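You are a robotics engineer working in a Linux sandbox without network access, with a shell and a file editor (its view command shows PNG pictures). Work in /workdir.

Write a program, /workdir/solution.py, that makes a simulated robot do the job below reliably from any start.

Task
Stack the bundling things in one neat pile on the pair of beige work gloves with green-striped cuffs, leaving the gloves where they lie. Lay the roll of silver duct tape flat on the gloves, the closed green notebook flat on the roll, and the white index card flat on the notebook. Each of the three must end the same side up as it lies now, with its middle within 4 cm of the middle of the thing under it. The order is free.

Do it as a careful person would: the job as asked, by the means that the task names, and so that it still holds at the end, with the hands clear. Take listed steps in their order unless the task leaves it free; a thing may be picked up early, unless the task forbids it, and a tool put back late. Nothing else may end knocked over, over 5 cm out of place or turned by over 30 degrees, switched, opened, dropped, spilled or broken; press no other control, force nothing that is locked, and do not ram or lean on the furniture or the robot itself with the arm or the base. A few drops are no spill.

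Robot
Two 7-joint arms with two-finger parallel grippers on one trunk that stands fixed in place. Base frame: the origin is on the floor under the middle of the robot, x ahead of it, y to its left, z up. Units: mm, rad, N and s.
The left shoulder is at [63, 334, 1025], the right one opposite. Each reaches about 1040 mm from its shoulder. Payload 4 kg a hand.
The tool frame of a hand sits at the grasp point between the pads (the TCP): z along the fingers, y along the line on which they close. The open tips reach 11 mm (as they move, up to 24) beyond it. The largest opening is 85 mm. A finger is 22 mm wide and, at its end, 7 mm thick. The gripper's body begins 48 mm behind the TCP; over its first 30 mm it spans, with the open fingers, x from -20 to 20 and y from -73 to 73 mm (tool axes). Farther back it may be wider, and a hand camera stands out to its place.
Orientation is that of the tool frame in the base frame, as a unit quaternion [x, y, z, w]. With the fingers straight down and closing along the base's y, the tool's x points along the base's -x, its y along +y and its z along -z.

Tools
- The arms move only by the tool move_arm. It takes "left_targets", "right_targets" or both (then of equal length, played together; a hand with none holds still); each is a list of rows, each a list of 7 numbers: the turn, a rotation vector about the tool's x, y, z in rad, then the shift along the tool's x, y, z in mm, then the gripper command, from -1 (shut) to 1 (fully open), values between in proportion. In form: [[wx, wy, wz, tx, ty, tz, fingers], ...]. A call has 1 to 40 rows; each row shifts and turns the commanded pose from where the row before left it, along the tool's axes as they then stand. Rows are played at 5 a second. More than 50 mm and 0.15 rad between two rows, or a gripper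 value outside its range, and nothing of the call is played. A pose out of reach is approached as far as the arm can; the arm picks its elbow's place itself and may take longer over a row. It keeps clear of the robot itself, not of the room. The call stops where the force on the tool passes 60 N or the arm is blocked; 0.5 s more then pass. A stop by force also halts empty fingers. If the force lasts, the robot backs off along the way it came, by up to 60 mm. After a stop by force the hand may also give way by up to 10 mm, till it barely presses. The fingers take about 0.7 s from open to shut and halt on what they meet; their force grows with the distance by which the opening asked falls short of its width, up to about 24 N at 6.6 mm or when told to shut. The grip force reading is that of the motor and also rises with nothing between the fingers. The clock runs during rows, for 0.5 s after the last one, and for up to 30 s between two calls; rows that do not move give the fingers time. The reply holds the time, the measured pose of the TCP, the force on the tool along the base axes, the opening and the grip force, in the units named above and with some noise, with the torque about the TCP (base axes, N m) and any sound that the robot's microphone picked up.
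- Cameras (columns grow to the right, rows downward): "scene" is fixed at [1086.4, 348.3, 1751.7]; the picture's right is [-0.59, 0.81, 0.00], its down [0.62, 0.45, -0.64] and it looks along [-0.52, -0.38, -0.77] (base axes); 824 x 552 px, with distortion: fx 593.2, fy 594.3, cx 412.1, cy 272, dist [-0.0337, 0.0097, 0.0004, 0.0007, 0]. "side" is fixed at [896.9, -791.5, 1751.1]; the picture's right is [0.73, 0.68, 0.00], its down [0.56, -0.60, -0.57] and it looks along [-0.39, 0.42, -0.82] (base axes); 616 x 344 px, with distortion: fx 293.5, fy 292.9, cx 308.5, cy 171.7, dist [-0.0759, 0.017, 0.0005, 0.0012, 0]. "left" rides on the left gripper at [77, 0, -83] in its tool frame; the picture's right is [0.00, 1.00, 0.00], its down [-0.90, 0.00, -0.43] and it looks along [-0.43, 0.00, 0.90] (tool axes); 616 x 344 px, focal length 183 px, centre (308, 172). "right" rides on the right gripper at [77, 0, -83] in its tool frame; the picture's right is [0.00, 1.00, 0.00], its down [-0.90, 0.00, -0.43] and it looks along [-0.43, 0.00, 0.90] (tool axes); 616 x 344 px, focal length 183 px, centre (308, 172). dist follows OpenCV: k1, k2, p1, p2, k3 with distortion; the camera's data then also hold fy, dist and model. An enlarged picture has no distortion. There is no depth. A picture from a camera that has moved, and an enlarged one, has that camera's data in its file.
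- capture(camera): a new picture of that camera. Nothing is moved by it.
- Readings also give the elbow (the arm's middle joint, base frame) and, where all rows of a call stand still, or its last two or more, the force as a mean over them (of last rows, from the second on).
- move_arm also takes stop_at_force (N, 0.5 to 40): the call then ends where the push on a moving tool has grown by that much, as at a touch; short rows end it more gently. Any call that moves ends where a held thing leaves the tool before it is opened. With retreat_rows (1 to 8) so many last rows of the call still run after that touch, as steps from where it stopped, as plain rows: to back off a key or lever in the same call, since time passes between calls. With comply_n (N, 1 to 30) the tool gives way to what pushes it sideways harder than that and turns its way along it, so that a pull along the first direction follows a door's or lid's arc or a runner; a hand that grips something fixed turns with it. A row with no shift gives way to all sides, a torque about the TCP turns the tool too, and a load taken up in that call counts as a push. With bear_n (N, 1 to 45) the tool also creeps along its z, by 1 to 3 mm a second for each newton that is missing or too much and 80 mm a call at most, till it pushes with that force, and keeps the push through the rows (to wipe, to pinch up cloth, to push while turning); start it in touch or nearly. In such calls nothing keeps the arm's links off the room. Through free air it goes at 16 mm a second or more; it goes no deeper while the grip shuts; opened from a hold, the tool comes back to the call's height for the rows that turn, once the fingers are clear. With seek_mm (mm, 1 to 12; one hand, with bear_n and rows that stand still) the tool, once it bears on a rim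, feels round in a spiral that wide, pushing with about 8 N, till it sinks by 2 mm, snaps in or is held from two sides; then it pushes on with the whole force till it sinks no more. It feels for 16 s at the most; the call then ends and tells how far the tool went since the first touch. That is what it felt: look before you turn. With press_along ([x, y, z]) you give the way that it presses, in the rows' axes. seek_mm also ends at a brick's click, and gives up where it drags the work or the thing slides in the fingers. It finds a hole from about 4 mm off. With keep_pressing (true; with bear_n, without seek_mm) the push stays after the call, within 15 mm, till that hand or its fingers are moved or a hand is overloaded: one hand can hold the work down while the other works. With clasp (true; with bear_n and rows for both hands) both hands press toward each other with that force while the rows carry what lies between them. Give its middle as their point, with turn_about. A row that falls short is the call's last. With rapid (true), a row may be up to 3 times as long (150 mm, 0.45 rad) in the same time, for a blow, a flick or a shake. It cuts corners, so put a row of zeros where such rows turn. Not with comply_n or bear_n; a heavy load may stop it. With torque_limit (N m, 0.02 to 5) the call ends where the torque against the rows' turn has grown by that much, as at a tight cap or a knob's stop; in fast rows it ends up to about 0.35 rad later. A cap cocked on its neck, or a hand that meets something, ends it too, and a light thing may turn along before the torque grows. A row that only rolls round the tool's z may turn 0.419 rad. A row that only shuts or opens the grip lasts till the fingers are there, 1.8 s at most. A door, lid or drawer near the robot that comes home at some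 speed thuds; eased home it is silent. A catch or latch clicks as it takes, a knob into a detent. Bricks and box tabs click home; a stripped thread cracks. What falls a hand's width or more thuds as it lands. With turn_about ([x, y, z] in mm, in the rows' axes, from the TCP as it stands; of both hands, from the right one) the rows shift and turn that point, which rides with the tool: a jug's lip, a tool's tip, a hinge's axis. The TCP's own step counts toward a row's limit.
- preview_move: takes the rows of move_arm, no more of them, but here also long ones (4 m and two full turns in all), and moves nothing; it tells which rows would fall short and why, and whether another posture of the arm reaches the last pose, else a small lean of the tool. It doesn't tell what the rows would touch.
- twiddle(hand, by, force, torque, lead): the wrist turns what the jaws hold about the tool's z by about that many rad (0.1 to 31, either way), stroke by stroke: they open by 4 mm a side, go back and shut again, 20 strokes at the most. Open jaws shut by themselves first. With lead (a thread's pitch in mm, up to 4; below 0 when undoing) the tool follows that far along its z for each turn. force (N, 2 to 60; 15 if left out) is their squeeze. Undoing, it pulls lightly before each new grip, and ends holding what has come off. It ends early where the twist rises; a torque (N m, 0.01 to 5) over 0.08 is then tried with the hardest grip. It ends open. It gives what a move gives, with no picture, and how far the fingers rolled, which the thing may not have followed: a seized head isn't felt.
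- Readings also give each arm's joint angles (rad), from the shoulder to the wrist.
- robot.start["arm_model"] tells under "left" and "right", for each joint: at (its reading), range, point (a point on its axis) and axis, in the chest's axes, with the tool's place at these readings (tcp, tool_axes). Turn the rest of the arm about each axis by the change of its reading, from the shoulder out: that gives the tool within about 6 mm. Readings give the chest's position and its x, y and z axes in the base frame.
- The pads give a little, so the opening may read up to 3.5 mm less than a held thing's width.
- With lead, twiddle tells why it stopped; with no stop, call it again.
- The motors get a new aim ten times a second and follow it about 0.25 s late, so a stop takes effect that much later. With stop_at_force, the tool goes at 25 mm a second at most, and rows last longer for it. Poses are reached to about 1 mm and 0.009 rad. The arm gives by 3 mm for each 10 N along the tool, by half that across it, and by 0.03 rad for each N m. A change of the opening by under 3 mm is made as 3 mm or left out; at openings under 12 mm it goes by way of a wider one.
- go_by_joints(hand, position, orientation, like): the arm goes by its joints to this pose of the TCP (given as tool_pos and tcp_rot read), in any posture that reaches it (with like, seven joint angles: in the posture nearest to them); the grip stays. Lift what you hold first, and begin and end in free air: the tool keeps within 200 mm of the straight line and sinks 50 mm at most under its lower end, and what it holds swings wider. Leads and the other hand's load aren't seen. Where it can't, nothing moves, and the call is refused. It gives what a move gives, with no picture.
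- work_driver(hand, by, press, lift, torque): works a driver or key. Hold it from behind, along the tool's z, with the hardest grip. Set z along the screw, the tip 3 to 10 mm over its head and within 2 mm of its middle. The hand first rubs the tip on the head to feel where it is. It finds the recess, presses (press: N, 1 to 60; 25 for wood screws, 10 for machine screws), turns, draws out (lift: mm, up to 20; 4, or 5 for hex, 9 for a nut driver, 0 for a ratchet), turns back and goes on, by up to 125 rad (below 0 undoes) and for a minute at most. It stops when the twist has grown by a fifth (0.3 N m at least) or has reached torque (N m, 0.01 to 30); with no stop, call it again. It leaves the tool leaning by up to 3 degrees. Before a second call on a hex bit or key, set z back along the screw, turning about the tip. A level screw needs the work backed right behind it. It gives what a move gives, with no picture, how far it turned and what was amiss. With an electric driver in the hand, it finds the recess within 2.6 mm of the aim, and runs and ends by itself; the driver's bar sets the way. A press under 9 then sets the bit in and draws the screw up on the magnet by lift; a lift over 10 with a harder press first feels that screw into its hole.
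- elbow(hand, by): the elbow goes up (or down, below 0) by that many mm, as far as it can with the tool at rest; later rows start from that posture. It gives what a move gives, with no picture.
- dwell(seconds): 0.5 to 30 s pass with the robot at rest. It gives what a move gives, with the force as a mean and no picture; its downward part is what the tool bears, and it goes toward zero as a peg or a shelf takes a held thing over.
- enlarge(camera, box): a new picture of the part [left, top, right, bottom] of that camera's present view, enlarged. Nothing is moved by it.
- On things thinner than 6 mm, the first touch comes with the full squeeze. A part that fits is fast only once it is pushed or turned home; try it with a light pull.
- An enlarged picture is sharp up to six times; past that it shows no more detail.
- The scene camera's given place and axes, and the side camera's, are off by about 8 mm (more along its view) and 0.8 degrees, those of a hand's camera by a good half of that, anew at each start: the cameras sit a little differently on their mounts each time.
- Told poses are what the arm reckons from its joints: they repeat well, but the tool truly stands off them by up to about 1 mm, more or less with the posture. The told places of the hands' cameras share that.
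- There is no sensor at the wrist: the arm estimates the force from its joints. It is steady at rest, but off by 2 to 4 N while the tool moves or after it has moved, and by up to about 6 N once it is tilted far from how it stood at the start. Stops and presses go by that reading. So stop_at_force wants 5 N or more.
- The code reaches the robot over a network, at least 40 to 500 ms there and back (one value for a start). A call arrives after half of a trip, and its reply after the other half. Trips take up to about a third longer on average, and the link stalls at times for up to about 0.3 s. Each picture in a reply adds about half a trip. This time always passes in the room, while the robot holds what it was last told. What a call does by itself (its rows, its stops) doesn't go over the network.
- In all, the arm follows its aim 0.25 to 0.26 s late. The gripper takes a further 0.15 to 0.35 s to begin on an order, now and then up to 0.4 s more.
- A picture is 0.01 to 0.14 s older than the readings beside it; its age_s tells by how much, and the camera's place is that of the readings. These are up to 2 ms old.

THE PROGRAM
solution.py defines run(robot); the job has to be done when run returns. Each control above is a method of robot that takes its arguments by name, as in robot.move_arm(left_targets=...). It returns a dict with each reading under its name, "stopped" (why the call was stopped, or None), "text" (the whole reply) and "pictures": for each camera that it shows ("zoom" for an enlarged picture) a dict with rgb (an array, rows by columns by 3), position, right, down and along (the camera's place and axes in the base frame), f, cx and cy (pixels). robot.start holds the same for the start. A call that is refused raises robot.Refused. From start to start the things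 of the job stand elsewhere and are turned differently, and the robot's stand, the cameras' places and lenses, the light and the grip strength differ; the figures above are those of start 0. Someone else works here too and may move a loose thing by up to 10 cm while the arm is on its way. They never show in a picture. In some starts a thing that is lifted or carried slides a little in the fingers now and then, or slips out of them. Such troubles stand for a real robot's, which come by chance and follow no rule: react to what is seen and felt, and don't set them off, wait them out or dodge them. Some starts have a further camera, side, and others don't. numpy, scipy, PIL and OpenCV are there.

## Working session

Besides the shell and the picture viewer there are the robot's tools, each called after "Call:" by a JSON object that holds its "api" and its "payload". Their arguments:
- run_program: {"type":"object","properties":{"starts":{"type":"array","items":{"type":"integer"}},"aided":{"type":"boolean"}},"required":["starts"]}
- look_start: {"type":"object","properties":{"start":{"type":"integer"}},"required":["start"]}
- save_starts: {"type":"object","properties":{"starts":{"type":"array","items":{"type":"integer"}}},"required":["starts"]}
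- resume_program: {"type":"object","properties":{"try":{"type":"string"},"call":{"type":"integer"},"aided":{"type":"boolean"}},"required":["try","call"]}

Start 0 reads:
clock: 0.0
left_tool_pos: [459.8, 14.0, 970.7]
left_tcp_rot: [0.0, 1.0, 0.0, 0.0]
left_ft_force: [0.0, 0.0, 0.0]
left_moment: [0.0, 0.0, 0.0]
left_opening: 85.1
left_gripper_force: 0.0
left_joint angles: [0.656, 0.534, -0.016, 1.384, 0.009, 1.223, 2.468]
left_elbow: [233.0, 204.1, 1386.9]
right_tool_pos: [306.1, -737.4, 963.1]
right_tcp_rot: [-0.001, 1.0, -0.001, 0.001]
right_ft_force: [0.0, 0.0, 0.0]
right_moment: [0.0, 0.0, 0.0]
right_opening: 85.1
right_gripper_force: 0.2
right_joint angles: [-0.773, 0.476, 0.393, 1.538, -0.192, 1.164, -1.937]
right_elbow: [196.1, -470.1, 1398.1]
chest position: [-0.0, -0.1, 1024.7]
chest axes: [[1.0, -0.0002, 0.0], [0.0002, 1.0, 0.0], [0.0, 0.0, 1.0]]
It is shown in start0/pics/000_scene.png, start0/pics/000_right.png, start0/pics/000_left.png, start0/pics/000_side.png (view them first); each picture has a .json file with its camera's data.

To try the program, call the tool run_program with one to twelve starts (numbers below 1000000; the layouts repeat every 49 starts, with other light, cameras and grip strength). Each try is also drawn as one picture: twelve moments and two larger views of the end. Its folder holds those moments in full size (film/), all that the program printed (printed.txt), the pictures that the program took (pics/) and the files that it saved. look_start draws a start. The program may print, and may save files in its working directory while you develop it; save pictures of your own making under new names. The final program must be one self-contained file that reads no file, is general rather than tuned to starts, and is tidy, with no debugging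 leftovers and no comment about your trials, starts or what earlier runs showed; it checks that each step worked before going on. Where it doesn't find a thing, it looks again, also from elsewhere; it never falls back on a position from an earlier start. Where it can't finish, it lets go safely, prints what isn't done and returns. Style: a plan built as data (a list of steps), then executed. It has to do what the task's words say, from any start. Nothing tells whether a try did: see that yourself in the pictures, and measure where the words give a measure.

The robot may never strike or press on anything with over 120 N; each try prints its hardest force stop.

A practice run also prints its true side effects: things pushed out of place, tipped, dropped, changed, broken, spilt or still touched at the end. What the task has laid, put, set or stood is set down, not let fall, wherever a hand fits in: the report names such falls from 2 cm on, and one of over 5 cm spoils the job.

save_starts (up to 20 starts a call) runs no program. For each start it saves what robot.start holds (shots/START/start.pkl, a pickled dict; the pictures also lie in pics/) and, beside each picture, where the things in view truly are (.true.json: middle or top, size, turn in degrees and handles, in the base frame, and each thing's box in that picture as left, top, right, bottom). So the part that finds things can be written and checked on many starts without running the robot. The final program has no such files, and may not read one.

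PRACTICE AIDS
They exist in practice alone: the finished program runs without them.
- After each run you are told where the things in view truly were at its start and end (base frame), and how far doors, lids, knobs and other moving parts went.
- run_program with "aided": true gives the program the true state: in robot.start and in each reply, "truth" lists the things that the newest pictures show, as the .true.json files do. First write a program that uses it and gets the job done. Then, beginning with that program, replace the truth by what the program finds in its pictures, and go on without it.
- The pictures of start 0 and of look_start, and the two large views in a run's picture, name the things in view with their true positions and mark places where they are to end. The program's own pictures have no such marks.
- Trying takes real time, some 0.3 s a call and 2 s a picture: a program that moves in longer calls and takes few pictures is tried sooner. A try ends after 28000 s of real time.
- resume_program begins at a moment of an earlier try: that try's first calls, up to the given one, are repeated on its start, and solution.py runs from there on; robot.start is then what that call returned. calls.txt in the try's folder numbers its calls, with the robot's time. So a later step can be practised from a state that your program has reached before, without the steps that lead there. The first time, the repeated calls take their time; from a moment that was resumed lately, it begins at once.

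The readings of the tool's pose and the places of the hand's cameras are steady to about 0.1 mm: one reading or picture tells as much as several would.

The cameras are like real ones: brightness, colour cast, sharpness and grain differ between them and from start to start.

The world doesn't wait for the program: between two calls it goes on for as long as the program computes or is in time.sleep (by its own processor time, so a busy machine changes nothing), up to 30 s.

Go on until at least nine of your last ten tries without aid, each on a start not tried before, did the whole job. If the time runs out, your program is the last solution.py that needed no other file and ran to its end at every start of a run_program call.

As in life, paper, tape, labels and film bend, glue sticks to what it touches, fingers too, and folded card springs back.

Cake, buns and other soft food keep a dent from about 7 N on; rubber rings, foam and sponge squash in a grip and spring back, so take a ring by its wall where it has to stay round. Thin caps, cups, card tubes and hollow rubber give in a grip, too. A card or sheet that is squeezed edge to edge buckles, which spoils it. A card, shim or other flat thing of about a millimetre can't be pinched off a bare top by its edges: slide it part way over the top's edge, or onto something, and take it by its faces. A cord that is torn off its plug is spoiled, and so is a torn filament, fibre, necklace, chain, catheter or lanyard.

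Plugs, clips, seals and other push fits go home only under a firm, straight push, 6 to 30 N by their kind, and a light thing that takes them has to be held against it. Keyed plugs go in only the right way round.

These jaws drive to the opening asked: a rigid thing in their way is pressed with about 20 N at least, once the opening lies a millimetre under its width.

```bash
cd /workdir; ls -laR . | head -50; cat start0/pics/*.json; nproc; free -g; python3 -c "import cv2, scipy, numpy; print(cv2.__version__, scipy.__version__, numpy.__version__)"; pip list 2>/dev/null
```

```text
.:
total 16
drwxr-xr-x  4 agent agent 4096 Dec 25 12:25 .
drwxr-xr-x 22 root  root  4096 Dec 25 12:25 ..
drwxr-xr-x  2 agent agent 4096 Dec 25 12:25 pics
drwxr-xr-x  3 agent agent 4096 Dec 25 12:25 start0

./pics:
total 8
drwxr-xr-x 2 agent agent 4096 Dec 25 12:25 .
drwxr-xr-x 4 agent agent 4096 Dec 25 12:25 ..

./start0:
total 12
drwxr-xr-x 3 agent agent 4096 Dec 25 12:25 .
drwxr-xr-x 4 agent agent 4096 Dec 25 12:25 ..
drwxr-xr-x 2 agent agent 4096 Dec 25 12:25 pics

./start0/pics:
total 1536
drwxr-xr-x 2 agent agent   4096 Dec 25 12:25 .
drwxr-xr-x 3 agent agent   4096 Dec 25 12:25 ..
-rw-r--r-- 1 agent agent    191 Jan  1  1970 000_left.json
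-rw-r--r-- 1 agent agent 344623 Jan  1  1970 000_left.png
-rw-r--r-- 1 agent agent    192 Jan  1  1970 000_right.json
-rw-r--r-- 1 agent agent 237247 Jan  1  1970 000_right.png
-rw-r--r-- 1 agent agent    274 Jan  1  1970 000_scene.json
-rw-r--r-- 1 agent agent 614109 Jan  1  1970 000_scene.png
-rw-r--r-- 1 agent agent    272 Jan  1  1970 000_side.json
-rw-r--r-- 1 agent agent 348059 Jan  1  1970 000_side.png
{"position": [382.9, 14.6, 1053.6], "right": [0.0014, 1.0, -0.0008], "down": [0.903, -0.001, 0.4295], "along": [0.4295, -0.0012, -0.903], "f": 182.6, "cx": 308.0, "cy": 172.0, "age_s": 0.043}{"position": [228.8, -737.7, 1047.2], "right": [-0.0005, 1.0, -0.0017], "down": [0.9029, 0.0012, 0.43], "along": [0.43, -0.0014, -0.9029], "f": 182.6, "cx": 308.0, "cy": 172.0, "age_s": 0.021}{"position": [1086.4, 348.3, 1751.7], "right": [-0.586, 0.8103, 0.0], "down": [0.6216, 0.4495, -0.6415], "along": [-0.5198, -0.3759, -0.7671], "f": 593.2, "cx": 412.1, "cy": 272.0, "fy": 594.3, "dist": [-0.0337, 0.0097, 0.0004, 0.0007, 0], "model": "radial", "age_s": 0.055}{"position": [896.9, -791.5, 1751.1], "right": [0.7298, 0.6836, 0.0], "down": [0.5599, -0.5977, -0.5738], "along": [-0.3923, 0.4188, -0.819], "f": 293.5, "cx": 308.5, "cy": 171.7, "fy": 292.9, "dist": [-0.0759, 0.017, 0.0005, 0.0012, 0], "model": "radial", "age_s": 0.042}2
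               total        used        free      shared  buff/cache   available
Mem:               3           0           3           0           0           3
Swap:              0           0           0
4.12.0 1.16.1 2.3.5
```

View /workdir/start0/pics/000_scene.png

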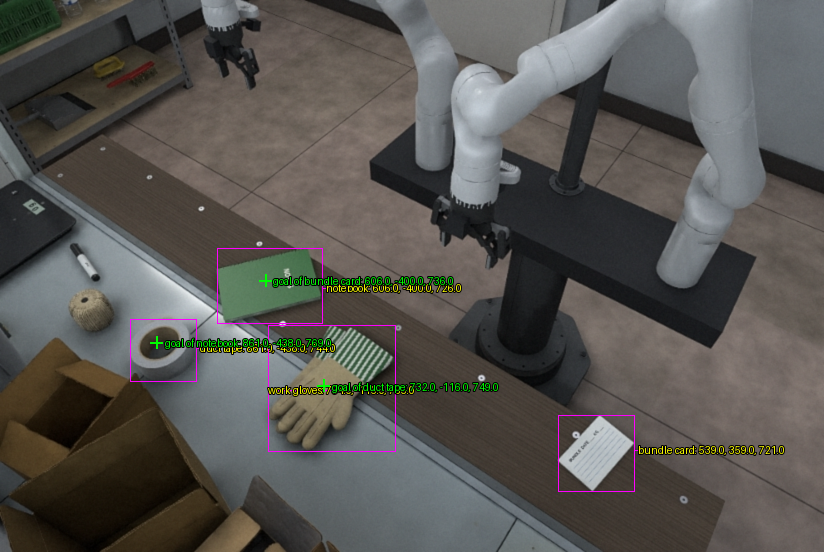

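View /workdir/start0/pics/000_right.png

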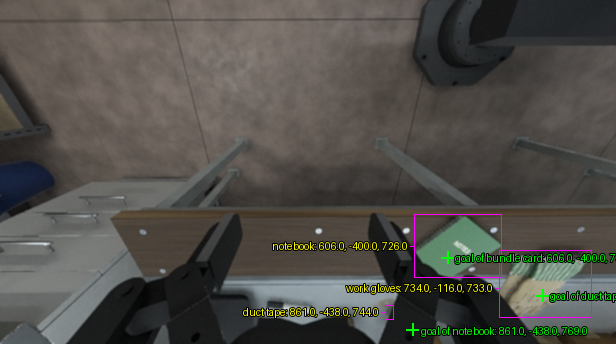

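View /workdir/start0/pics/000_left.png

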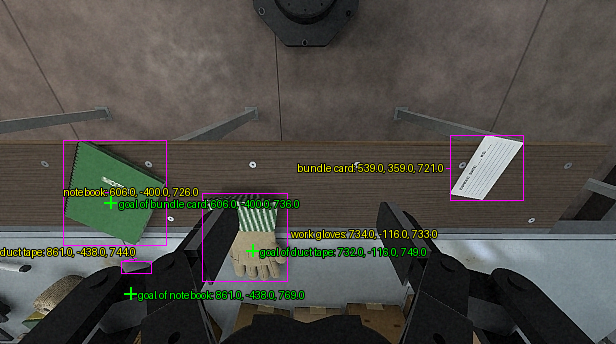

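View /workdir/start0/pics/000_side.png

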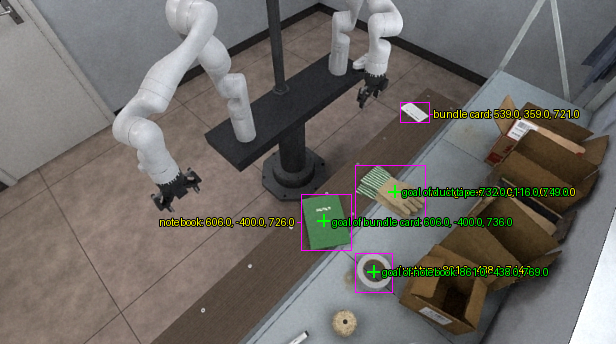

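Call:
{"api": "save_starts", "payload": {"starts": [0,1,2,3,4,5,6,7,8,9,10,11,12,13,14,15,16,17,18,19]}}

```text
shots/0: start.pkl, pics/000_scene.true.json, pics/000_right.true.json, pics/000_left.true.json, pics/000_side.true.json
shots/1: start.pkl, pics/000_scene.true.json, pics/000_right.true.json, pics/000_left.true.json, pics/000_side.true.json
shots/2: start.pkl, pics/000_scene.true.json, pics/000_right.true.json, pics/000_left.true.json, pics/000_side.true.json
shots/3: start.pkl, pics/000_scene.true.json, pics/000_right.true.json, pics/000_left.true.json, pics/000_side.true.json
shots/4: start.pkl, pics/000_scene.true.json, pics/000_right.true.json, pics/000_left.true.json, pics/000_side.true.json
shots/5: start.pkl, pics/000_scene.true.json, pics/000_right.true.json, pics/000_left.true.json, pics/000_side.true.json
shots/6: start.pkl, pics/000_scene.true.json, pics/000_right.true.json, pics/000_left.true.json, pics/000_side.true.json
shots/7: start.pkl, pics/000_scene.true.json, pics/000_right.true.json, pics/000_left.true.json, pics/000_side.true.json
shots/8: start.pkl, pics/000_scene.true.json, pics/000_right.true.json, pics/000_left.true.json, pics/000_side.true.json
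shots/9: start.pkl, pics/000_scene.true.json, pics/000_right.true.json, pics/000_left.true.json, pics/000_side.true.json
shots/10: start.pkl, pics/000_scene.true.json, pics/000_right.true.json, pics/000_left.true.json, pics/000_side.true.json
shots/11: start.pkl, pics/000_scene.true.json, pics/000_right.true.json, pics/000_left.true.json, pics/000_side.true.json
shots/12: start.pkl, pics/000_scene.true.json, pics/000_right.true.json, pics/000_left.true.json, pics/000_side.true.json
shots/13: start.pkl, pics/000_scene.true.json, pics/000_right.true.json, pics/000_left.true.json, pics/000_side.true.json
shots/14: start.pkl, pics/000_scene.true.json, pics/000_right.true.json, pics/000_left.true.json, pics/000_side.true.json
shots/15: start.pkl, pics/000_scene.true.json, pics/000_right.true.json, pics/000_left.true.json, pics/000_side.true.json
shots/16: start.pkl, pics/000_scene.true.json, pics/000_right.true.json, pics/000_left.true.json, pics/000_side.true.json
shots/17: start.pkl, pics/000_scene.true.json, pics/000_right.true.json, pics/000_left.true.json, pics/000_side.true.json
shots/18: start.pkl, pics/000_scene.true.json, pics/000_right.true.json, pics/000_left.true.json, pics/000_side.true.json
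shots/19: start.pkl, pics/000_scene.true.json, pics/000_right.true.json, pics/000_left.true.json, pics/000_side.true.json
```

```bash
cd /workdir; ls -R shots/0 shots/1; cat shots/0/pics/000_scene.true.json; echo; cat shots/1/pics/000_scene.true.json; python3 -c "
import pickle
d=pickle.load(open('shots/0/start.pkl','rb'))
for k,v in d.items():
    if k=='pictures':
        for c,p in v.items(): print(c,{a:(b if a!='rgb' else b.shape) for a,b in p.items()})
    else: print(k,repr(v))
"
```

```text
shots/0:
pics
start.pkl

shots/0/pics:
000_left.json
000_left.png
000_left.true.json
000_right.json
000_right.png
000_right.true.json
000_scene.json
000_scene.png
000_scene.true.json
000_side.json
000_side.png
000_side.true.json

shots/1:
pics
start.pkl

shots/1/pics:
000_left.json
000_left.png
000_left.true.json
000_right.json
000_right.png
000_right.true.json
000_scene.json
000_scene.png
000_scene.true.json
000_side.json
000_side.png
000_side.true.json
{"time_s": 0.0, "things": [{"name": "duct tape", "centre": [861.0, -438.0, 744.0], "size": [115.0, 115.0, 48.0], "yaw": -102.0, "tilt": 0, "foot_top_z": [720.0, 768.0], "box": [130, 319, 196, 381]}, {"name": "work gloves", "centre": [734.0, -116.0, 733.0], "size": [270.0, 161.0, 26.0], "yaw": 3.0, "tilt": 0, "foot_top_z": [720.0, 746.0], "box": [268, 325, 395, 451]}, {"name": "notebook", "centre": [606.0, -400.0, 726.0], "size": [155.0, 210.0, 13.0], "yaw": 54.0, "tilt": 0, "foot_top_z": [720.0, 733.0], "box": [217, 248, 322, 323]}, {"name": "bundle card", "centre": [539.0, 359.0, 721.0], "size": [127.0, 76.0, 2.0], "yaw": 169.0, "tilt": 0, "foot_top_z": [720.0, 722.0], "box": [558, 415, 634, 491]}]}
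{"time_s": 0.0, "things": [{"name": "duct tape", "centre": [896.0, -181.0, 744.0], "size": [115.0, 115.0, 48.0], "yaw": -177.0, "tilt": 0, "foot_top_z": [720.0, 768.0], "box": [185, 299, 273, 382]}, {"name": "work gloves", "centre": [786.0, -2.0, 733.0], "size": [270.0, 161.0, 26.0], "yaw": 164.0, "tilt": 0, "foot_top_z": [720.0, 746.0], "box": [262, 337, 450, 482]}, {"name": "notebook", "centre": [592.0, -263.0, 726.0], "size": [155.0, 210.0, 13.0], "yaw": -47.0, "tilt": 0, "foot_top_z": [720.0, 733.0], "box": [312, 195, 423, 285]}, {"name": "bundle card", "centre": [758.0, 186.0, 721.0], "size": [127.0, 76.0, 2.0], "yaw": -164.0, "tilt": 0, "foot_top_z": [720.0, 722.0], "box": [410, 430, 519, 543]}, {"name": "red carton top front flap", "centre": [894.0, 400.0, 920.0], "handles": [[866.0, 399.0, 942.0]], "moves": "turns", "axis": [-0.05, 1.0, 0.0], "pivot": [932.0, 402.0, 891.0], "now": -52.1, "shut_open": [90.0, 0.0], "box": [464, 538, 506, 557]}]}stopped None
text 'clock: 0.0\nleft_tool_pos: [459.8, 14.0, 970.7]\nleft_tcp_rot: [0.0, 1.0, 0.0, 0.0]\nleft_ft_force: [0.0, 0.0, 0.0]\nleft_moment: [0.0, 0.0, 0.0]\nleft_opening: 85.1\nleft_gripper_force: 0.0\nleft_joint angles: [0.656, 0.534, -0.016, 1.384, 0.009, 1.223, 2.468]\nleft_elbow: [233.0, 204.1, 1386.9]\nright_tool_pos: [306.1, -737.4, 963.1]\nright_tcp_rot: [-0.001, 1.0, -0.001, 0.001]\nright_ft_force: [0.0, 0.0, 0.0]\nright_moment: [0.0, 0.0, 0.0]\nright_opening: 85.1\nright_gripper_force: 0.2\nright_joint angles: [-0.773, 0.476, 0.393, 1.538, -0.192, 1.164, -1.937]\nright_elbow: [196.1, -470.1, 1398.1]\nchest position: [-0.0, -0.1, 1024.7]\nchest axes: [[1.0, -0.0002, 0.0], [0.0002, 1.0, 0.0], [0.0, 0.0, 1.0]]'
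clock 0.0
left_tool_pos [459.8, 14.0, 970.7]
left_tcp_rot [0.0, 1.0, 0.0, 0.0]
left_ft_force [0.0, 0.0, 0.0]
left_moment [0.0, 0.0, 0.0]
left_opening 85.1
left_gripper_force 0.0
left_joint angles [0.656, 0.534, -0.016, 1.384, 0.009, 1.223, 2.468]
left_elbow [233.0, 204.1, 1386.9]
right_tool_pos [306.1, -737.4, 963.1]
right_tcp_rot [-0.001, 1.0, -0.001, 0.001]
right_ft_force [0.0, 0.0, 0.0]
right_moment [0.0, 0.0, 0.0]
right_opening 85.1
right_gripper_force 0.2
right_joint angles [-0.773, 0.476, 0.393, 1.538, -0.192, 1.164, -1.937]
right_elbow [196.1, -470.1, 1398.1]
chest position [-0.0, -0.1, 1024.7]
chest axes [[1.0, -0.0002, 0.0], [0.0002, 1.0, 0.0], [0.0, 0.0, 1.0]]
scene {'position': array([1086.4,  348.3, 1751.7]), 'right': array([-0.586 ,  0.8103,  0.    ]), 'down': array([ 0.6216,  0.4495, -0.6415]), 'along': array([-0.5198, -0.3759, -0.7671]), 'f': 593.2, 'cx': 412.1, 'cy': 272.0, 'fy': 594.3, 'dist': array([-0.0337,  0.0097,  0.0004,  0.0007,  0.    ]), 'model': 'radial', 'age_s': 0.055, 'rgb': (552, 824, 3)}
right {'position': array([ 228.8, -737.7, 1047.2]), 'right': array([-5.0e-04,  1.0e+00, -1.7e-03]), 'down': array([0.9029, 0.0012, 0.43  ]), 'along': array([ 0.43  , -0.0014, -0.9029]), 'f': 182.6, 'cx': 308.0, 'cy': 172.0, 'age_s': 0.021, 'rgb': (344, 616, 3)}
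left {'position': array([ 382.9,   14.6, 1053.6]), 'right': array([ 1.4e-03,  1.0e+00, -8.0e-04]), 'down': array([ 0.903 , -0.001 ,  0.4295]), 'along': array([ 0.4295, -0.0012, -0.903 ]), 'f': 182.6, 'cx': 308.0, 'cy': 172.0, 'age_s': 0.043, 'rgb': (344, 616, 3)}
side {'position': array([ 896.9, -791.5, 1751.1]), 'right': array([0.7298, 0.6836, 0.    ]), 'down': array([ 0.5599, -0.5977, -0.5738]), 'along': array([-0.3923,  0.4188, -0.819 ]), 'f': 293.5, 'cx': 308.5, 'cy': 171.7, 'fy': 292.9, 'dist': array([-0.0759,  0.017 ,  0.0005,  0.0012,  0.    ]), 'model': 'radial', 'age_s': 0.042, 'rgb': (344, 616, 3)}
arm_model {'left': {'at': [0.65677, 0.5332, -0.01588, 1.38457, 0.00855, 1.2233, 2.46859], 'range': [[-3.05433, 3.05433], [-2.19911, 2.19911], [-3.05433, 3.05433], [0.03491, 2.53073], [-3.05433, 3.05433], [-2.04204, 2.04204], [-3.05433, 3.05433]], 'point': [[60.0, 330.0, -128.4], [63.3, 334.3, 0.0], [151.9, 274.0, 181.2], [232.6, 203.7, 362.4], [381.9, 76.5, 291.6], [459.7, 14.2, 255.5], [459.6, 14.0, 88.1]], 'axis': [[0.0, 0.0, -1.0], [0.6105, 0.792, 0.0], [0.4026, -0.3104, 0.8611], [0.6213, 0.7835, -0.0081], [0.7352, -0.5864, -0.34], [0.6236, 0.7818, -0.0001], [0.0004, -0.0004, -1.0]], 'slides': [False, False, False, False, False, False, False], 'tcp': [459.7, 14.0, -54.0], 'tool_axes': [[-1.0, 0.0003, -0.0003], [0.0003, 1.0, -0.0004], [0.0004, -0.0004, -1.0]]}, 'right': {'at': [-0.77248, 0.47647, 0.3927, 1.53781, -0.19286, 1.16379, -1.93801], 'range': [[-3.05433, 3.05433], [-2.19911, 2.19911], [-3.05433, 3.05433], [0.03491, 2.53073], [-3.05433, 3.05433], [-2.04204, 2.04204], [-3.05433, 3.05433]], 'point': [[60.0, -330.0, -128.4], [56.2, -333.9, 0.0], [120.9, -405.8, 186.9], [195.7, -470.4, 372.8], [270.4, -646.3, 289.5], [305.7, -737.1, 247.7], [306.1, -737.2, 80.2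]], 'axis': [[0.0, 0.0, 1.0], [0.6979, 0.7162, 0.0], [-0.3285, 0.3201, -0.8886], [0.8883, 0.4244, -0.1755], [-0.3315, 0.8571, 0.3943], [0.9328, 0.3605, 0.0006], [-0.0012, 0.0014, 1.0]], 'slides': [False, False, False, False, False, False, False], 'tcp': [306.3, -737.4, -61.8], 'tool_axes': [[-1.0, -0.0015, -0.0012], [-0.0015, 1.0, -0.0014], [0.0012, -0.0014, -1.0]]}}
```

Call:
{"api": "save_starts", "payload": {"starts": [20,21,22,23,24,25,26,27,28,29,30,31,32,33,34,35,36,37,38,39]}}

```text
shots/20: start.pkl, pics/000_scene.true.json, pics/000_right.true.json, pics/000_left.true.json, pics/000_side.true.json
shots/21: start.pkl, pics/000_scene.true.json, pics/000_right.true.json, pics/000_left.true.json, pics/000_side.true.json
shots/22: start.pkl, pics/000_scene.true.json, pics/000_right.true.json, pics/000_left.true.json, pics/000_side.true.json
shots/23: start.pkl, pics/000_scene.true.json, pics/000_right.true.json, pics/000_left.true.json, pics/000_side.true.json
shots/24: start.pkl, pics/000_scene.true.json, pics/000_right.true.json, pics/000_left.true.json, pics/000_side.true.json
shots/25: start.pkl, pics/000_scene.true.json, pics/000_right.true.json, pics/000_left.true.json, pics/000_side.true.json
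shots/26: start.pkl, pics/000_scene.true.json, pics/000_right.true.json, pics/000_left.true.json, pics/000_side.true.json
shots/27: start.pkl, pics/000_scene.true.json, pics/000_right.true.json, pics/000_left.true.json, pics/000_side.true.json
shots/28: start.pkl, pics/000_scene.true.json, pics/000_right.true.json, pics/000_left.true.json, pics/000_side.true.json
shots/29: start.pkl, pics/000_scene.true.json, pics/000_right.true.json, pics/000_left.true.json, pics/000_side.true.json
shots/30: start.pkl, pics/000_scene.true.json, pics/000_right.true.json, pics/000_left.true.json, pics/000_side.true.json
shots/31: start.pkl, pics/000_scene.true.json, pics/000_right.true.json, pics/000_left.true.json, pics/000_side.true.json
shots/32: start.pkl, pics/000_scene.true.json, pics/000_right.true.json, pics/000_left.true.json, pics/000_side.true.json
shots/33: start.pkl, pics/000_scene.true.json, pics/000_right.true.json, pics/000_left.true.json, pics/000_side.true.json
shots/34: start.pkl, pics/000_scene.true.json, pics/000_right.true.json, pics/000_left.true.json, pics/000_side.true.json
shots/35: start.pkl, pics/000_scene.true.json, pics/000_right.true.json, pics/000_left.true.json, pics/000_side.true.json
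shots/36: start.pkl, pics/000_scene.true.json, pics/000_right.true.json, pics/000_left.true.json, pics/000_side.true.json
shots/37: start.pkl, pics/000_scene.true.json, pics/000_right.true.json, pics/000_left.true.json, pics/000_side.true.json
shots/38: start.pkl, pics/000_scene.true.json, pics/000_right.true.json, pics/000_left.true.json, pics/000_side.true.json
shots/39: start.pkl, pics/000_scene.true.json, pics/000_right.true.json, pics/000_left.true.json, pics/000_side.true.json
```

```bash
cd /workdir; mkdir -p dev; cat > dev/sheet.py <<'E'
import sys,pickle,cv2,numpy as np
def sheet(ids,cam,out,cols=3,scale=0.8):
    ims=[]
    for i in ids:
        d=pickle.load(open(f'shots/{i}/start.pkl','rb'))
        if cam not in d['pictures']: continue
        im=d['pictures'][cam]['rgb'][:,:,::-1].copy()
        im=cv2.resize(im,None,fx=scale,fy=scale,interpolation=cv2.INTER_AREA)
        cv2.putText(im,str(i),(5,25),0,0.9,(0,255,255),2)
        ims.append(im)
    h=max(i.shape[0] for i in ims); w=max(i.shape[1] for i in ims)
    rows=(len(ims)+cols-1)//cols
    S=np.zeros((rows*h,cols*w,3),np.uint8)
    for k,im in enumerate(ims):
        S[k//cols*h:k//cols*h+im.shape[0],k%cols*w:k%cols*w+im.shape[1]]=im
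    cv2.imwrite(out,S)
if __name__=='__main__':
    sheet(range(int(sys.argv[1]),int(sys.argv[2])),sys.argv[3],sys.argv[4])
E
python3 dev/sheet.py 1 10 scene dev/s1.png; python3 dev/sheet.py 10 19 scene dev/s2.png
```

```text
(no output)
```

View /workdir/dev/s1.png

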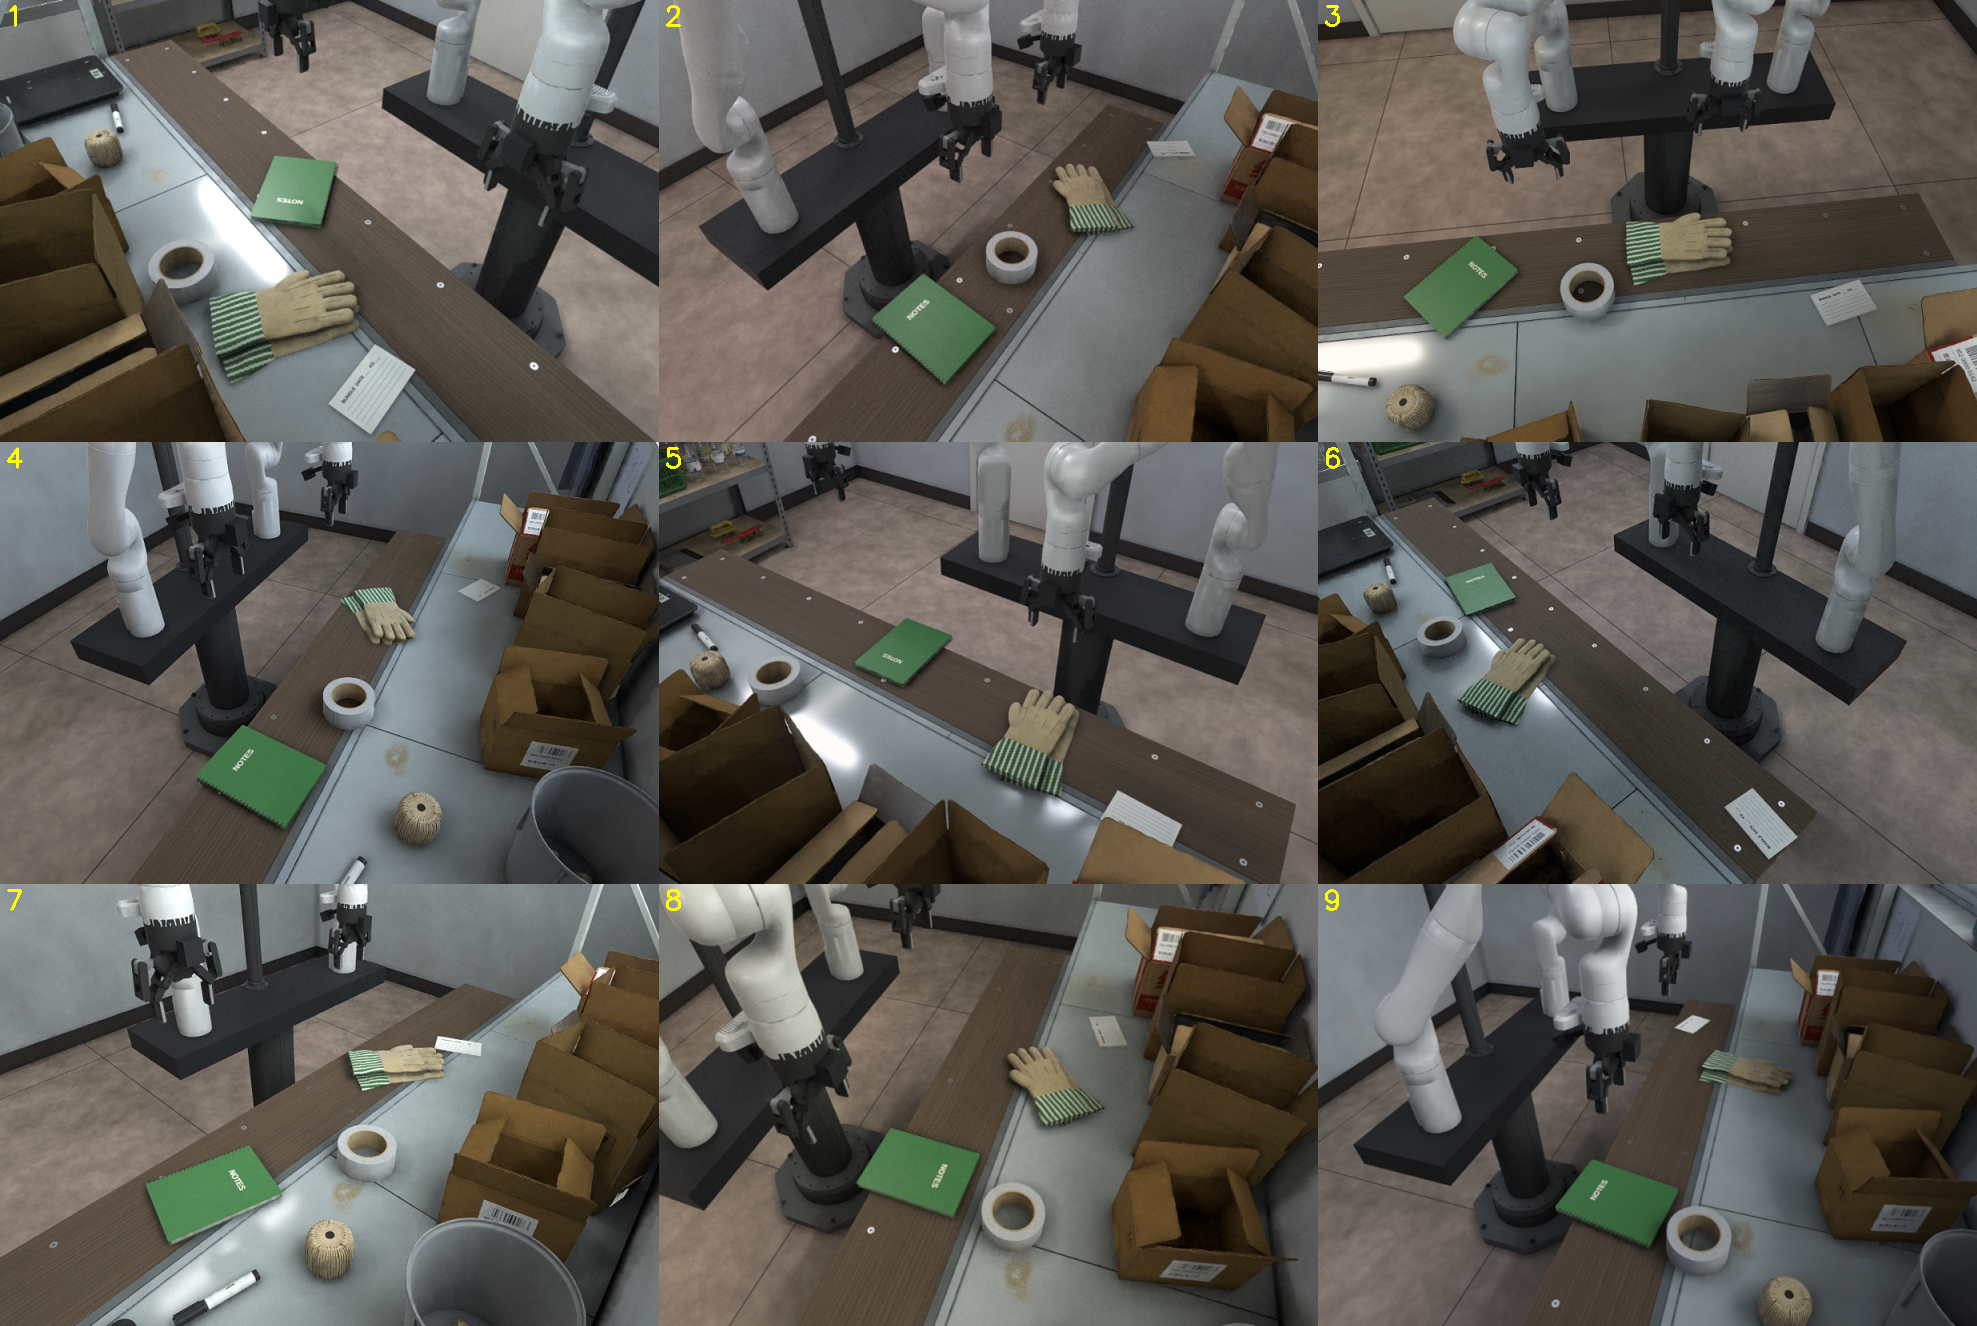

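View /workdir/dev/s2.png

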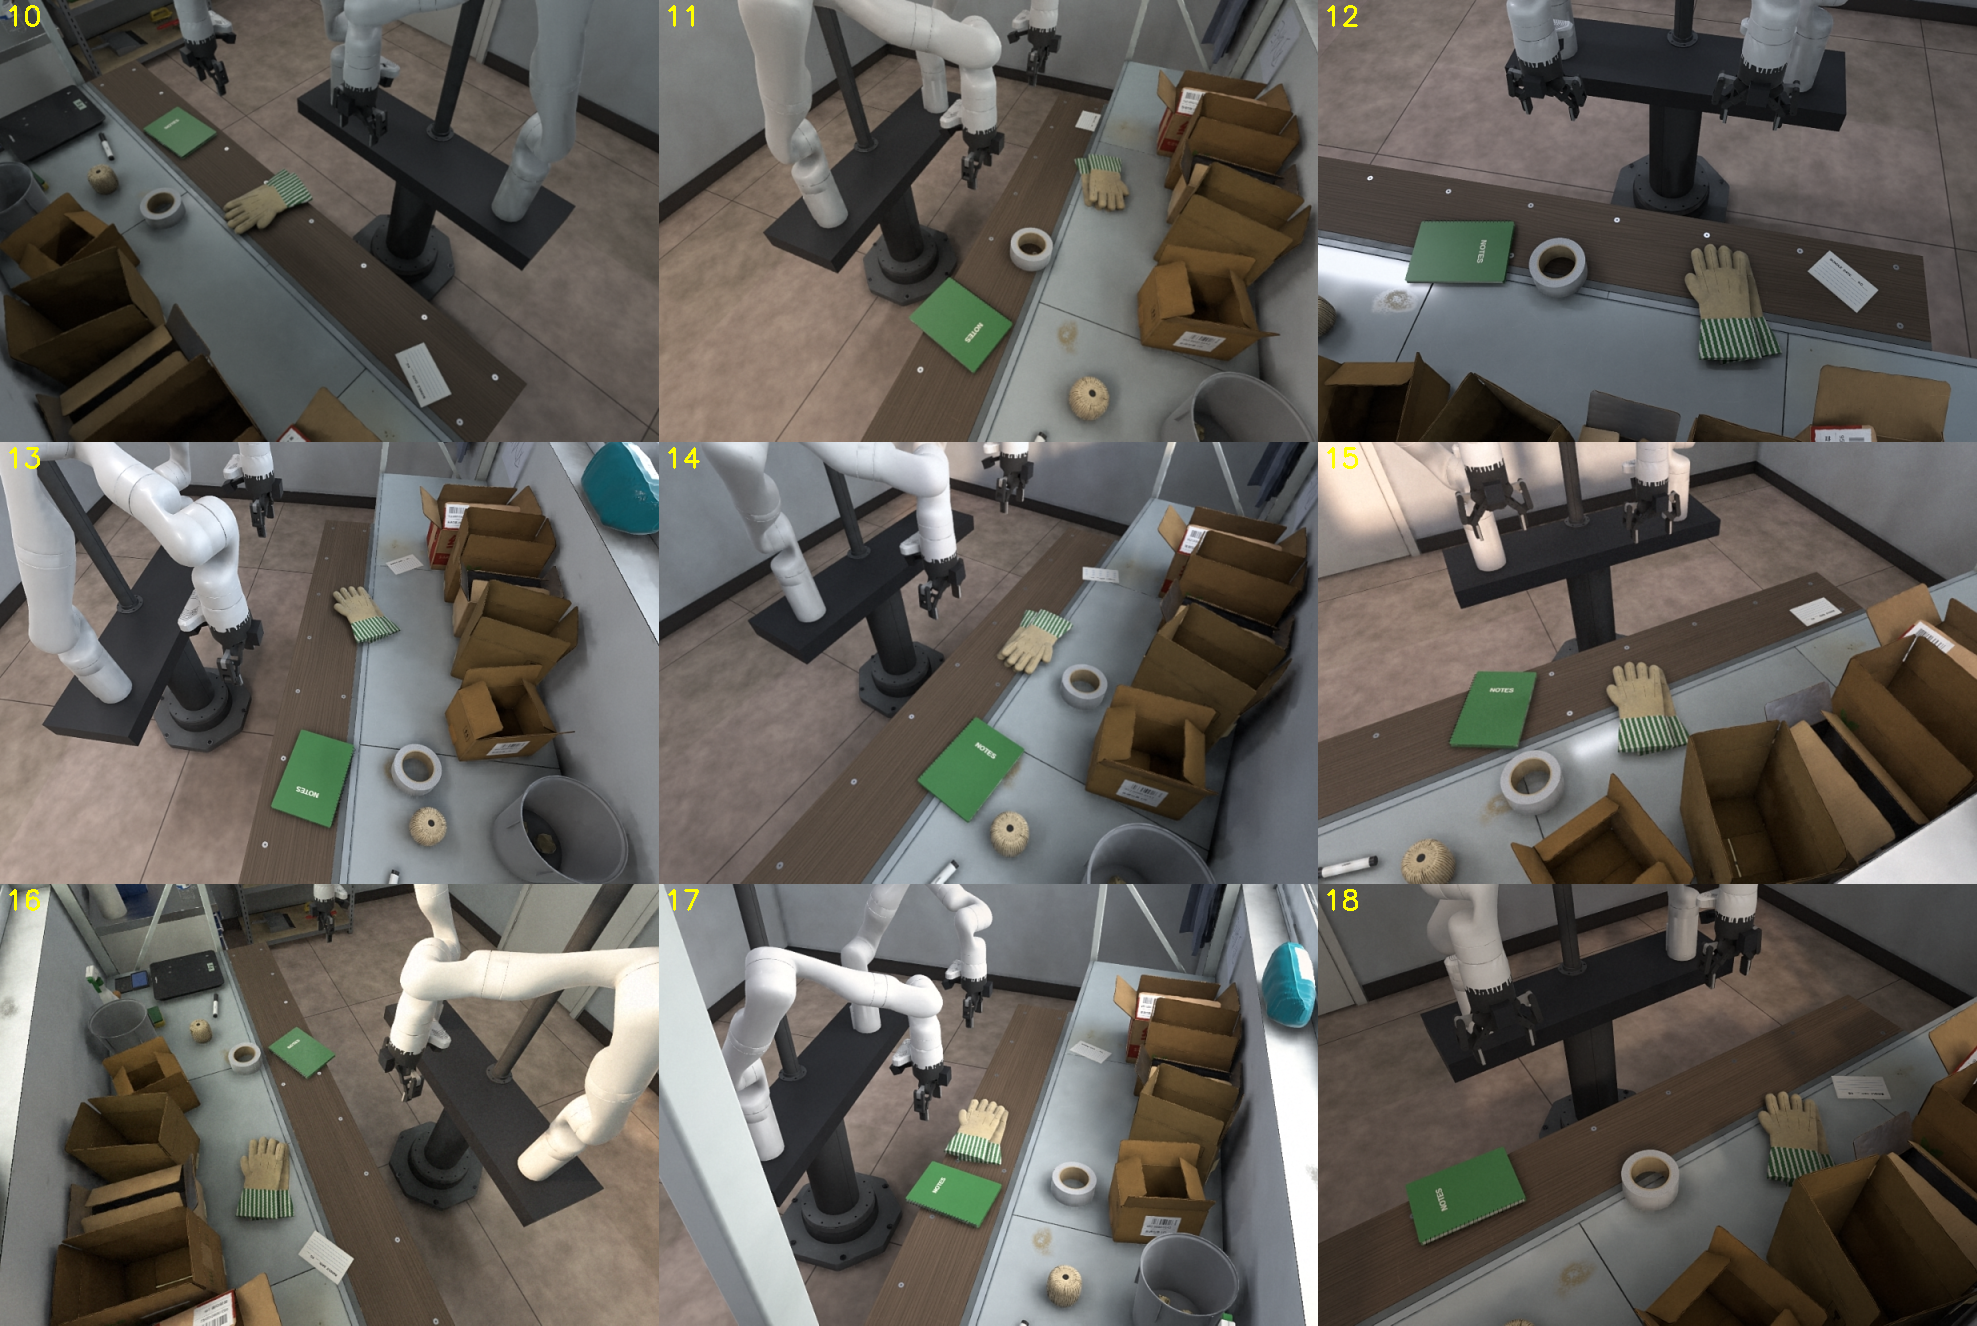

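```bash
cd /workdir; cat > dev/tab.py <<'E'
import json,pickle,glob,numpy as np
for i in range(40):
    T={}
    for f in glob.glob(f'shots/{i}/pics/*.true.json'):
        for t in json.load(open(f))['things']: T[t['name']]=t
    d=pickle.load(open(f'shots/{i}/start.pkl','rb'))
    s=f'{i:2d} '
    for n in ['work gloves','duct tape','notebook','bundle card']:
        t=T.get(n)
        s+= f"{n[:4]} {t['centre'][0]:4.0f} {t['centre'][1]:5.0f} {t['centre'][2]:3.0f} {t['yaw']:5.0f} | " if t else n+' none|'
    print(s,'L',np.round(d['left_tool_pos']),'R',np.round(d['right_tool_pos']),d['chest position'][2],list(d['pictures'])[3:], set(tuple(T[n]['size']) for n in T if 'size' in T[n])-{(115.0, 115.0, 48.0),(270.0, 161.0, 26.0),(155.0, 210.0, 13.0),(127.0, 76.0, 2.0)})
names=set()
for f in glob.glob(f'shots/*/pics/*.true.json'):
    for t in json.load(open(f))['things']: names.add(t['name'])
print(names)
E
python3 dev/tab.py; python3 dev/sheet.py 19 28 scene dev/s1.png; python3 dev/sheet.py 28 40 scene dev/s2.png
```

```text
 0 work  734  -116 733     3 | duct  861  -438 744  -102 | note  606  -400 726    54 | bund  539   359 721   169 |  L [460.  14. 971.] R [ 306. -737.  963.] 1024.7 ['side'] set()
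 1 work  786    -2 733   164 | duct  896  -181 744  -177 | note  592  -263 726   -47 | bund  758   186 721  -164 |  L [511. 185. 973.] R [ 530. -359.  978.] 1024.8 ['side'] set()
 2 work  643   206 733   134 | duct  598   -94 744  -103 | note  557  -324 726    86 | bund  754   552 721  -143 |  L [500. 213. 986.] R [ 527. -134. 1009.] 1024.8 ['side'] set()
 3 work  571   -53 733    91 | duct  680  -282 744   -11 | note  619  -570 726    44 | bund  763   278 721   101 |  L [459.  29. 987.] R [ 541. -354.  986.] 1024.9 ['side'] set()
 4 work  624     4 733   -51 | duct  674  -366 744    -8 | note  582  -597 726    85 | bund  865   287 721  -116 |  L [457.  58. 981.] R [ 445. -436. 1040.] 1024.8 ['side'] set()
 5 work  612   140 733  -170 | duct  819  -436 744   -89 | note  558  -271 726   -87 | bund  689   394 721   -92 |  L [532. 112. 945.] R [ 340. -710.  953.] 1025.0 ['side'] set()
 6 work  750  -130 733  -154 | duct  826  -369 744    12 | note  644  -517 726   171 | bund  593   516 721   -98 |  L [ 374.   45. 1038.] R [ 498. -315. 1020.] 1024.7 ['side'] set()
 7 work  588   -70 733    53 | duct  741  -407 744   -14 | note  581  -663 726   -17 | bund  652   140 721    24 |  L [375. -29. 944.] R [ 481. -592. 1038.] 1024.8 ['side'] set()
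 8 work  763    67 733   132 | duct  778  -307 744   146 | note  566  -255 726   -91 | bund  875   314 721   112 |  L [ 452.   79. 1054.] R [ 499. -360. 1004.] 1024.7 ['side'] set()
 9 work  784   126 733    -9 | duct  737  -491 744   148 | note  560  -433 726    82 | bund  556   409 721    70 |  L [528. 130. 968.] R [ 540. -380.  958.] 1024.7 ['side'] set()
10 work  545  -183 733    -8 | duct  765  -366 744  -129 | note  550  -628 726  -174 | bund  592   449 721  -113 |  L [ 376.   21. 1038.] R [ 500. -396. 1016.] 1024.8 ['side'] set()
11 work  778   157 733   -73 | duct  653  -206 744    57 | note  564  -468 726  -105 | bund  655   517 721   -91 |  L [ 507.  193. 1035.] R [ 502. -209.  974.] 1024.7 ['side'] set()
12 work  723   227 733  -162 | duct  734  -132 744   -98 | note  727  -357 726    11 | bund  636   456 721    53 |  L [ 504.  202. 1014.] R [ 513. -181.  970.] 1024.8 ['side'] set()
13 work  743    88 733   122 | duct  917  -448 744    -5 | note  671  -490 726   170 | bund  886   369 721    34 |  L [ 455.   67. 1054.] R [ 507. -370. 1016.] 1025.0 ['side'] set()
14 work  729   -71 733   -90 | duct  920  -154 744   -55 | note  786  -486 726    -6 | bund  775   371 721  -158 |  L [ 525.  141. 1020.] R [ 571. -260.  950.] 1024.7 ['side'] set()
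15 work  765  -143 733   164 | duct  860  -424 744   151 | note  625  -451 726    62 | bund  690   444 721   -90 |  L [458.  40. 954.] R [ 445. -311. 1052.] 1024.9 ['side'] set()
16 work  817    56 733  -109 | duct  762  -393 744  -138 | note  560  -365 726  -154 | bund  726   335 721   -56 |  L [ 450.   95. 1054.] R [ 328. -719.  951.] 1024.7 ['side'] set()
17 work  603   -59 733    93 | duct  908  -215 744  -106 | note  610  -322 726    82 | bund  861   432 721   -22 |  L [514. 178. 954.] R [ 529. -241.  947.] 1024.8 ['side'] set()
18 work  800   108 733   144 | duct  730  -228 744    92 | note  543  -554 726   175 | bund  774   354 721  -125 |  L [535.  96. 998.] R [ 508. -388. 1010.] 1024.8 ['side'] set()
19 work  714   -41 733    -3 | duct  757  -245 744   -49 | note  730  -451 726    67 | bund  851   338 721   125 |  L [523. 148. 991.] R [ 554. -404.  965.] 1024.9 ['side'] set()
20 work  611  -118 733  -113 | duct  857  -385 744    85 | note  635  -435 726   146 | bund  764   208 721  -116 |  L [534. 100. 997.] R [ 442. -445. 1039.] 1024.9 ['side'] set()
21 work  570    17 733   -45 | duct  839  -138 744    78 | note  584  -623 726   121 | bund  707   436 721   -17 |  L [ 446.  111. 1054.] R [ 474. -266. 1026.] 1024.7 ['side'] set()
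22 work  834    20 733  -166 | duct  797  -201 744    18 | note  593  -487 726   177 | bund  763   412 721    23 |  L [ 530.  122. 1012.] R [ 557. -288.  956.] 1024.8 ['side'] set()
23 work  772    12 733   -48 | duct  793  -450 744   174 | note  567  -569 726  -137 | bund  632   254 721   146 |  L [460.  10. 948.] R [ 535. -528.  961.] 1024.9 ['side'] {(135.0, 20.0, 18.0), (73.0, 73.0, 70.0)}
24 work  776    25 733    94 | duct  708  -423 744    57 | note  519  -325 726   129 | bund  563   518 721  -100 |  L [456.  61. 992.] R [ 461. -288. 1036.] 1024.7 ['side'] set()
25 work  747    85 733  -173 | duct  739  -482 744   119 | note  603  -310 726  -173 | bund  701   422 721  -175 |  L [528. 126. 963.] R [ 325. -721.  976.] 1024.8 ['side'] set()
26 work  864   -67 733   -82 | duct  825  -470 744    92 | note  612  -558 726  -155 | bund  836   555 721  -100 |  L [ 449.  101. 1054.] R [ 318. -730.  951.] 1024.9 ['side'] set()
27 work  801    98 733    -6 | duct  935   -69 744   172 | note  645  -296 726  -140 | bund  829   526 721  -137 |  L [ 470.  273. 1050.] R [ 505. -200. 1014.] 1024.8 ['side'] set()
28 work  866    20 733  -122 | duct  846  -402 744   -92 | note  616  -590 726   142 | bund  643   287 721   104 |  L [534. 101. 995.] R [ 462. -424. 1038.] 1024.6 ['side'] set()
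29 work  702    80 733   163 | duct  727  -212 744    68 | note  672  -605 726    84 | bund  631   318 721    12 |  L [522. 151. 975.] R [ 528. -340. 1016.] 1025.0 ['side'] set()
30 work  786    73 733   130 | duct  857  -297 744   -13 | note  656  -420 726     7 | bund  847   297 721  -148 |  L [525. 138. 956.] R [ 554. -294.  963.] 1024.7 ['side'] {(135.0, 3.0, 126.0)}
31 work  610  -122 733  -163 | duct  773  -374 744    18 | note  560  -605 726   162 | bund  753   497 721  -163 |  L [ 534.  103. 1002.] R [ 530. -456. 1001.] 1024.8 ['side'] set()
32 work  659   -17 733    81 | duct  913  -442 744    99 | note  670  -419 726  -128 | bund  863   289 721  -108 |  L [459.  32. 949.] R [ 502. -396.  979.] 1024.8 ['side'] set()
33 work  595   -85 733  -141 | duct  754  -482 744    75 | note  554  -491 726   162 | bund  642   288 721    17 |  L [3.760e+02 1.000e+00 1.019e+03] R [ 491. -570. 1004.] 1024.7 ['side'] set()
34 work  616  -267 733   177 | duct  855  -243 744  -128 | note  575  -699 726    42 | bund  548   443 721   138 |  L [535.  97. 956.] R [ 490. -390. 1005.] 1024.8 ['side'] set()
35 work  570  -210 733    69 | duct  786  -308 744   119 | note  631  -573 726   -60 | bund  812   144 721  -138 |  L [ 376.   13. 1014.] R [ 569. -452.  985.] 1024.9 ['side'] {(73.0, 73.0, 70.0)}
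36 work  593    43 733   -28 | duct  776  -267 744   -57 | note  524  -490 726    38 | bund  797   279 721   -29 |  L [ 524.  144. 1024.] R [ 551. -357.  969.] 1024.9 ['side'] {(135.0, 3.0, 126.0), (73.0, 73.0, 70.0)}
37 work  825   191 733   164 | duct  732  -202 744   173 | note  609  -672 726   -91 | bund  815   559 721  -173 |  L [514. 174. 948.] R [ 492. -231. 1020.] 1024.6 ['side'] set()
38 work  611  -209 733    81 | duct  876  -411 744  -133 | note  621  -566 726   120 | bund  806   514 721    70 |  L [535.  95. 958.] R [ 559. -503.  954.] 1024.8 ['side'] {(73.0, 73.0, 70.0)}
39 work  625    19 733   109 | duct  720  -274 744  -153 | note  564  -414 726    73 | bund  785   504 721    -7 |  L [ 525.  142. 1003.] R [ 532. -308. 1003.] 1024.7 ['side'] set()
{'foil-lined carton top front flap', 'green-marked carton top front flap', 'ball of twine', 'duct tape', 'notebook', 'red carton top front flap', 'bundle card', 'work gloves', 'small carton', 'small carton top front flap', 'small carton tape length', 'marker pen'}
```

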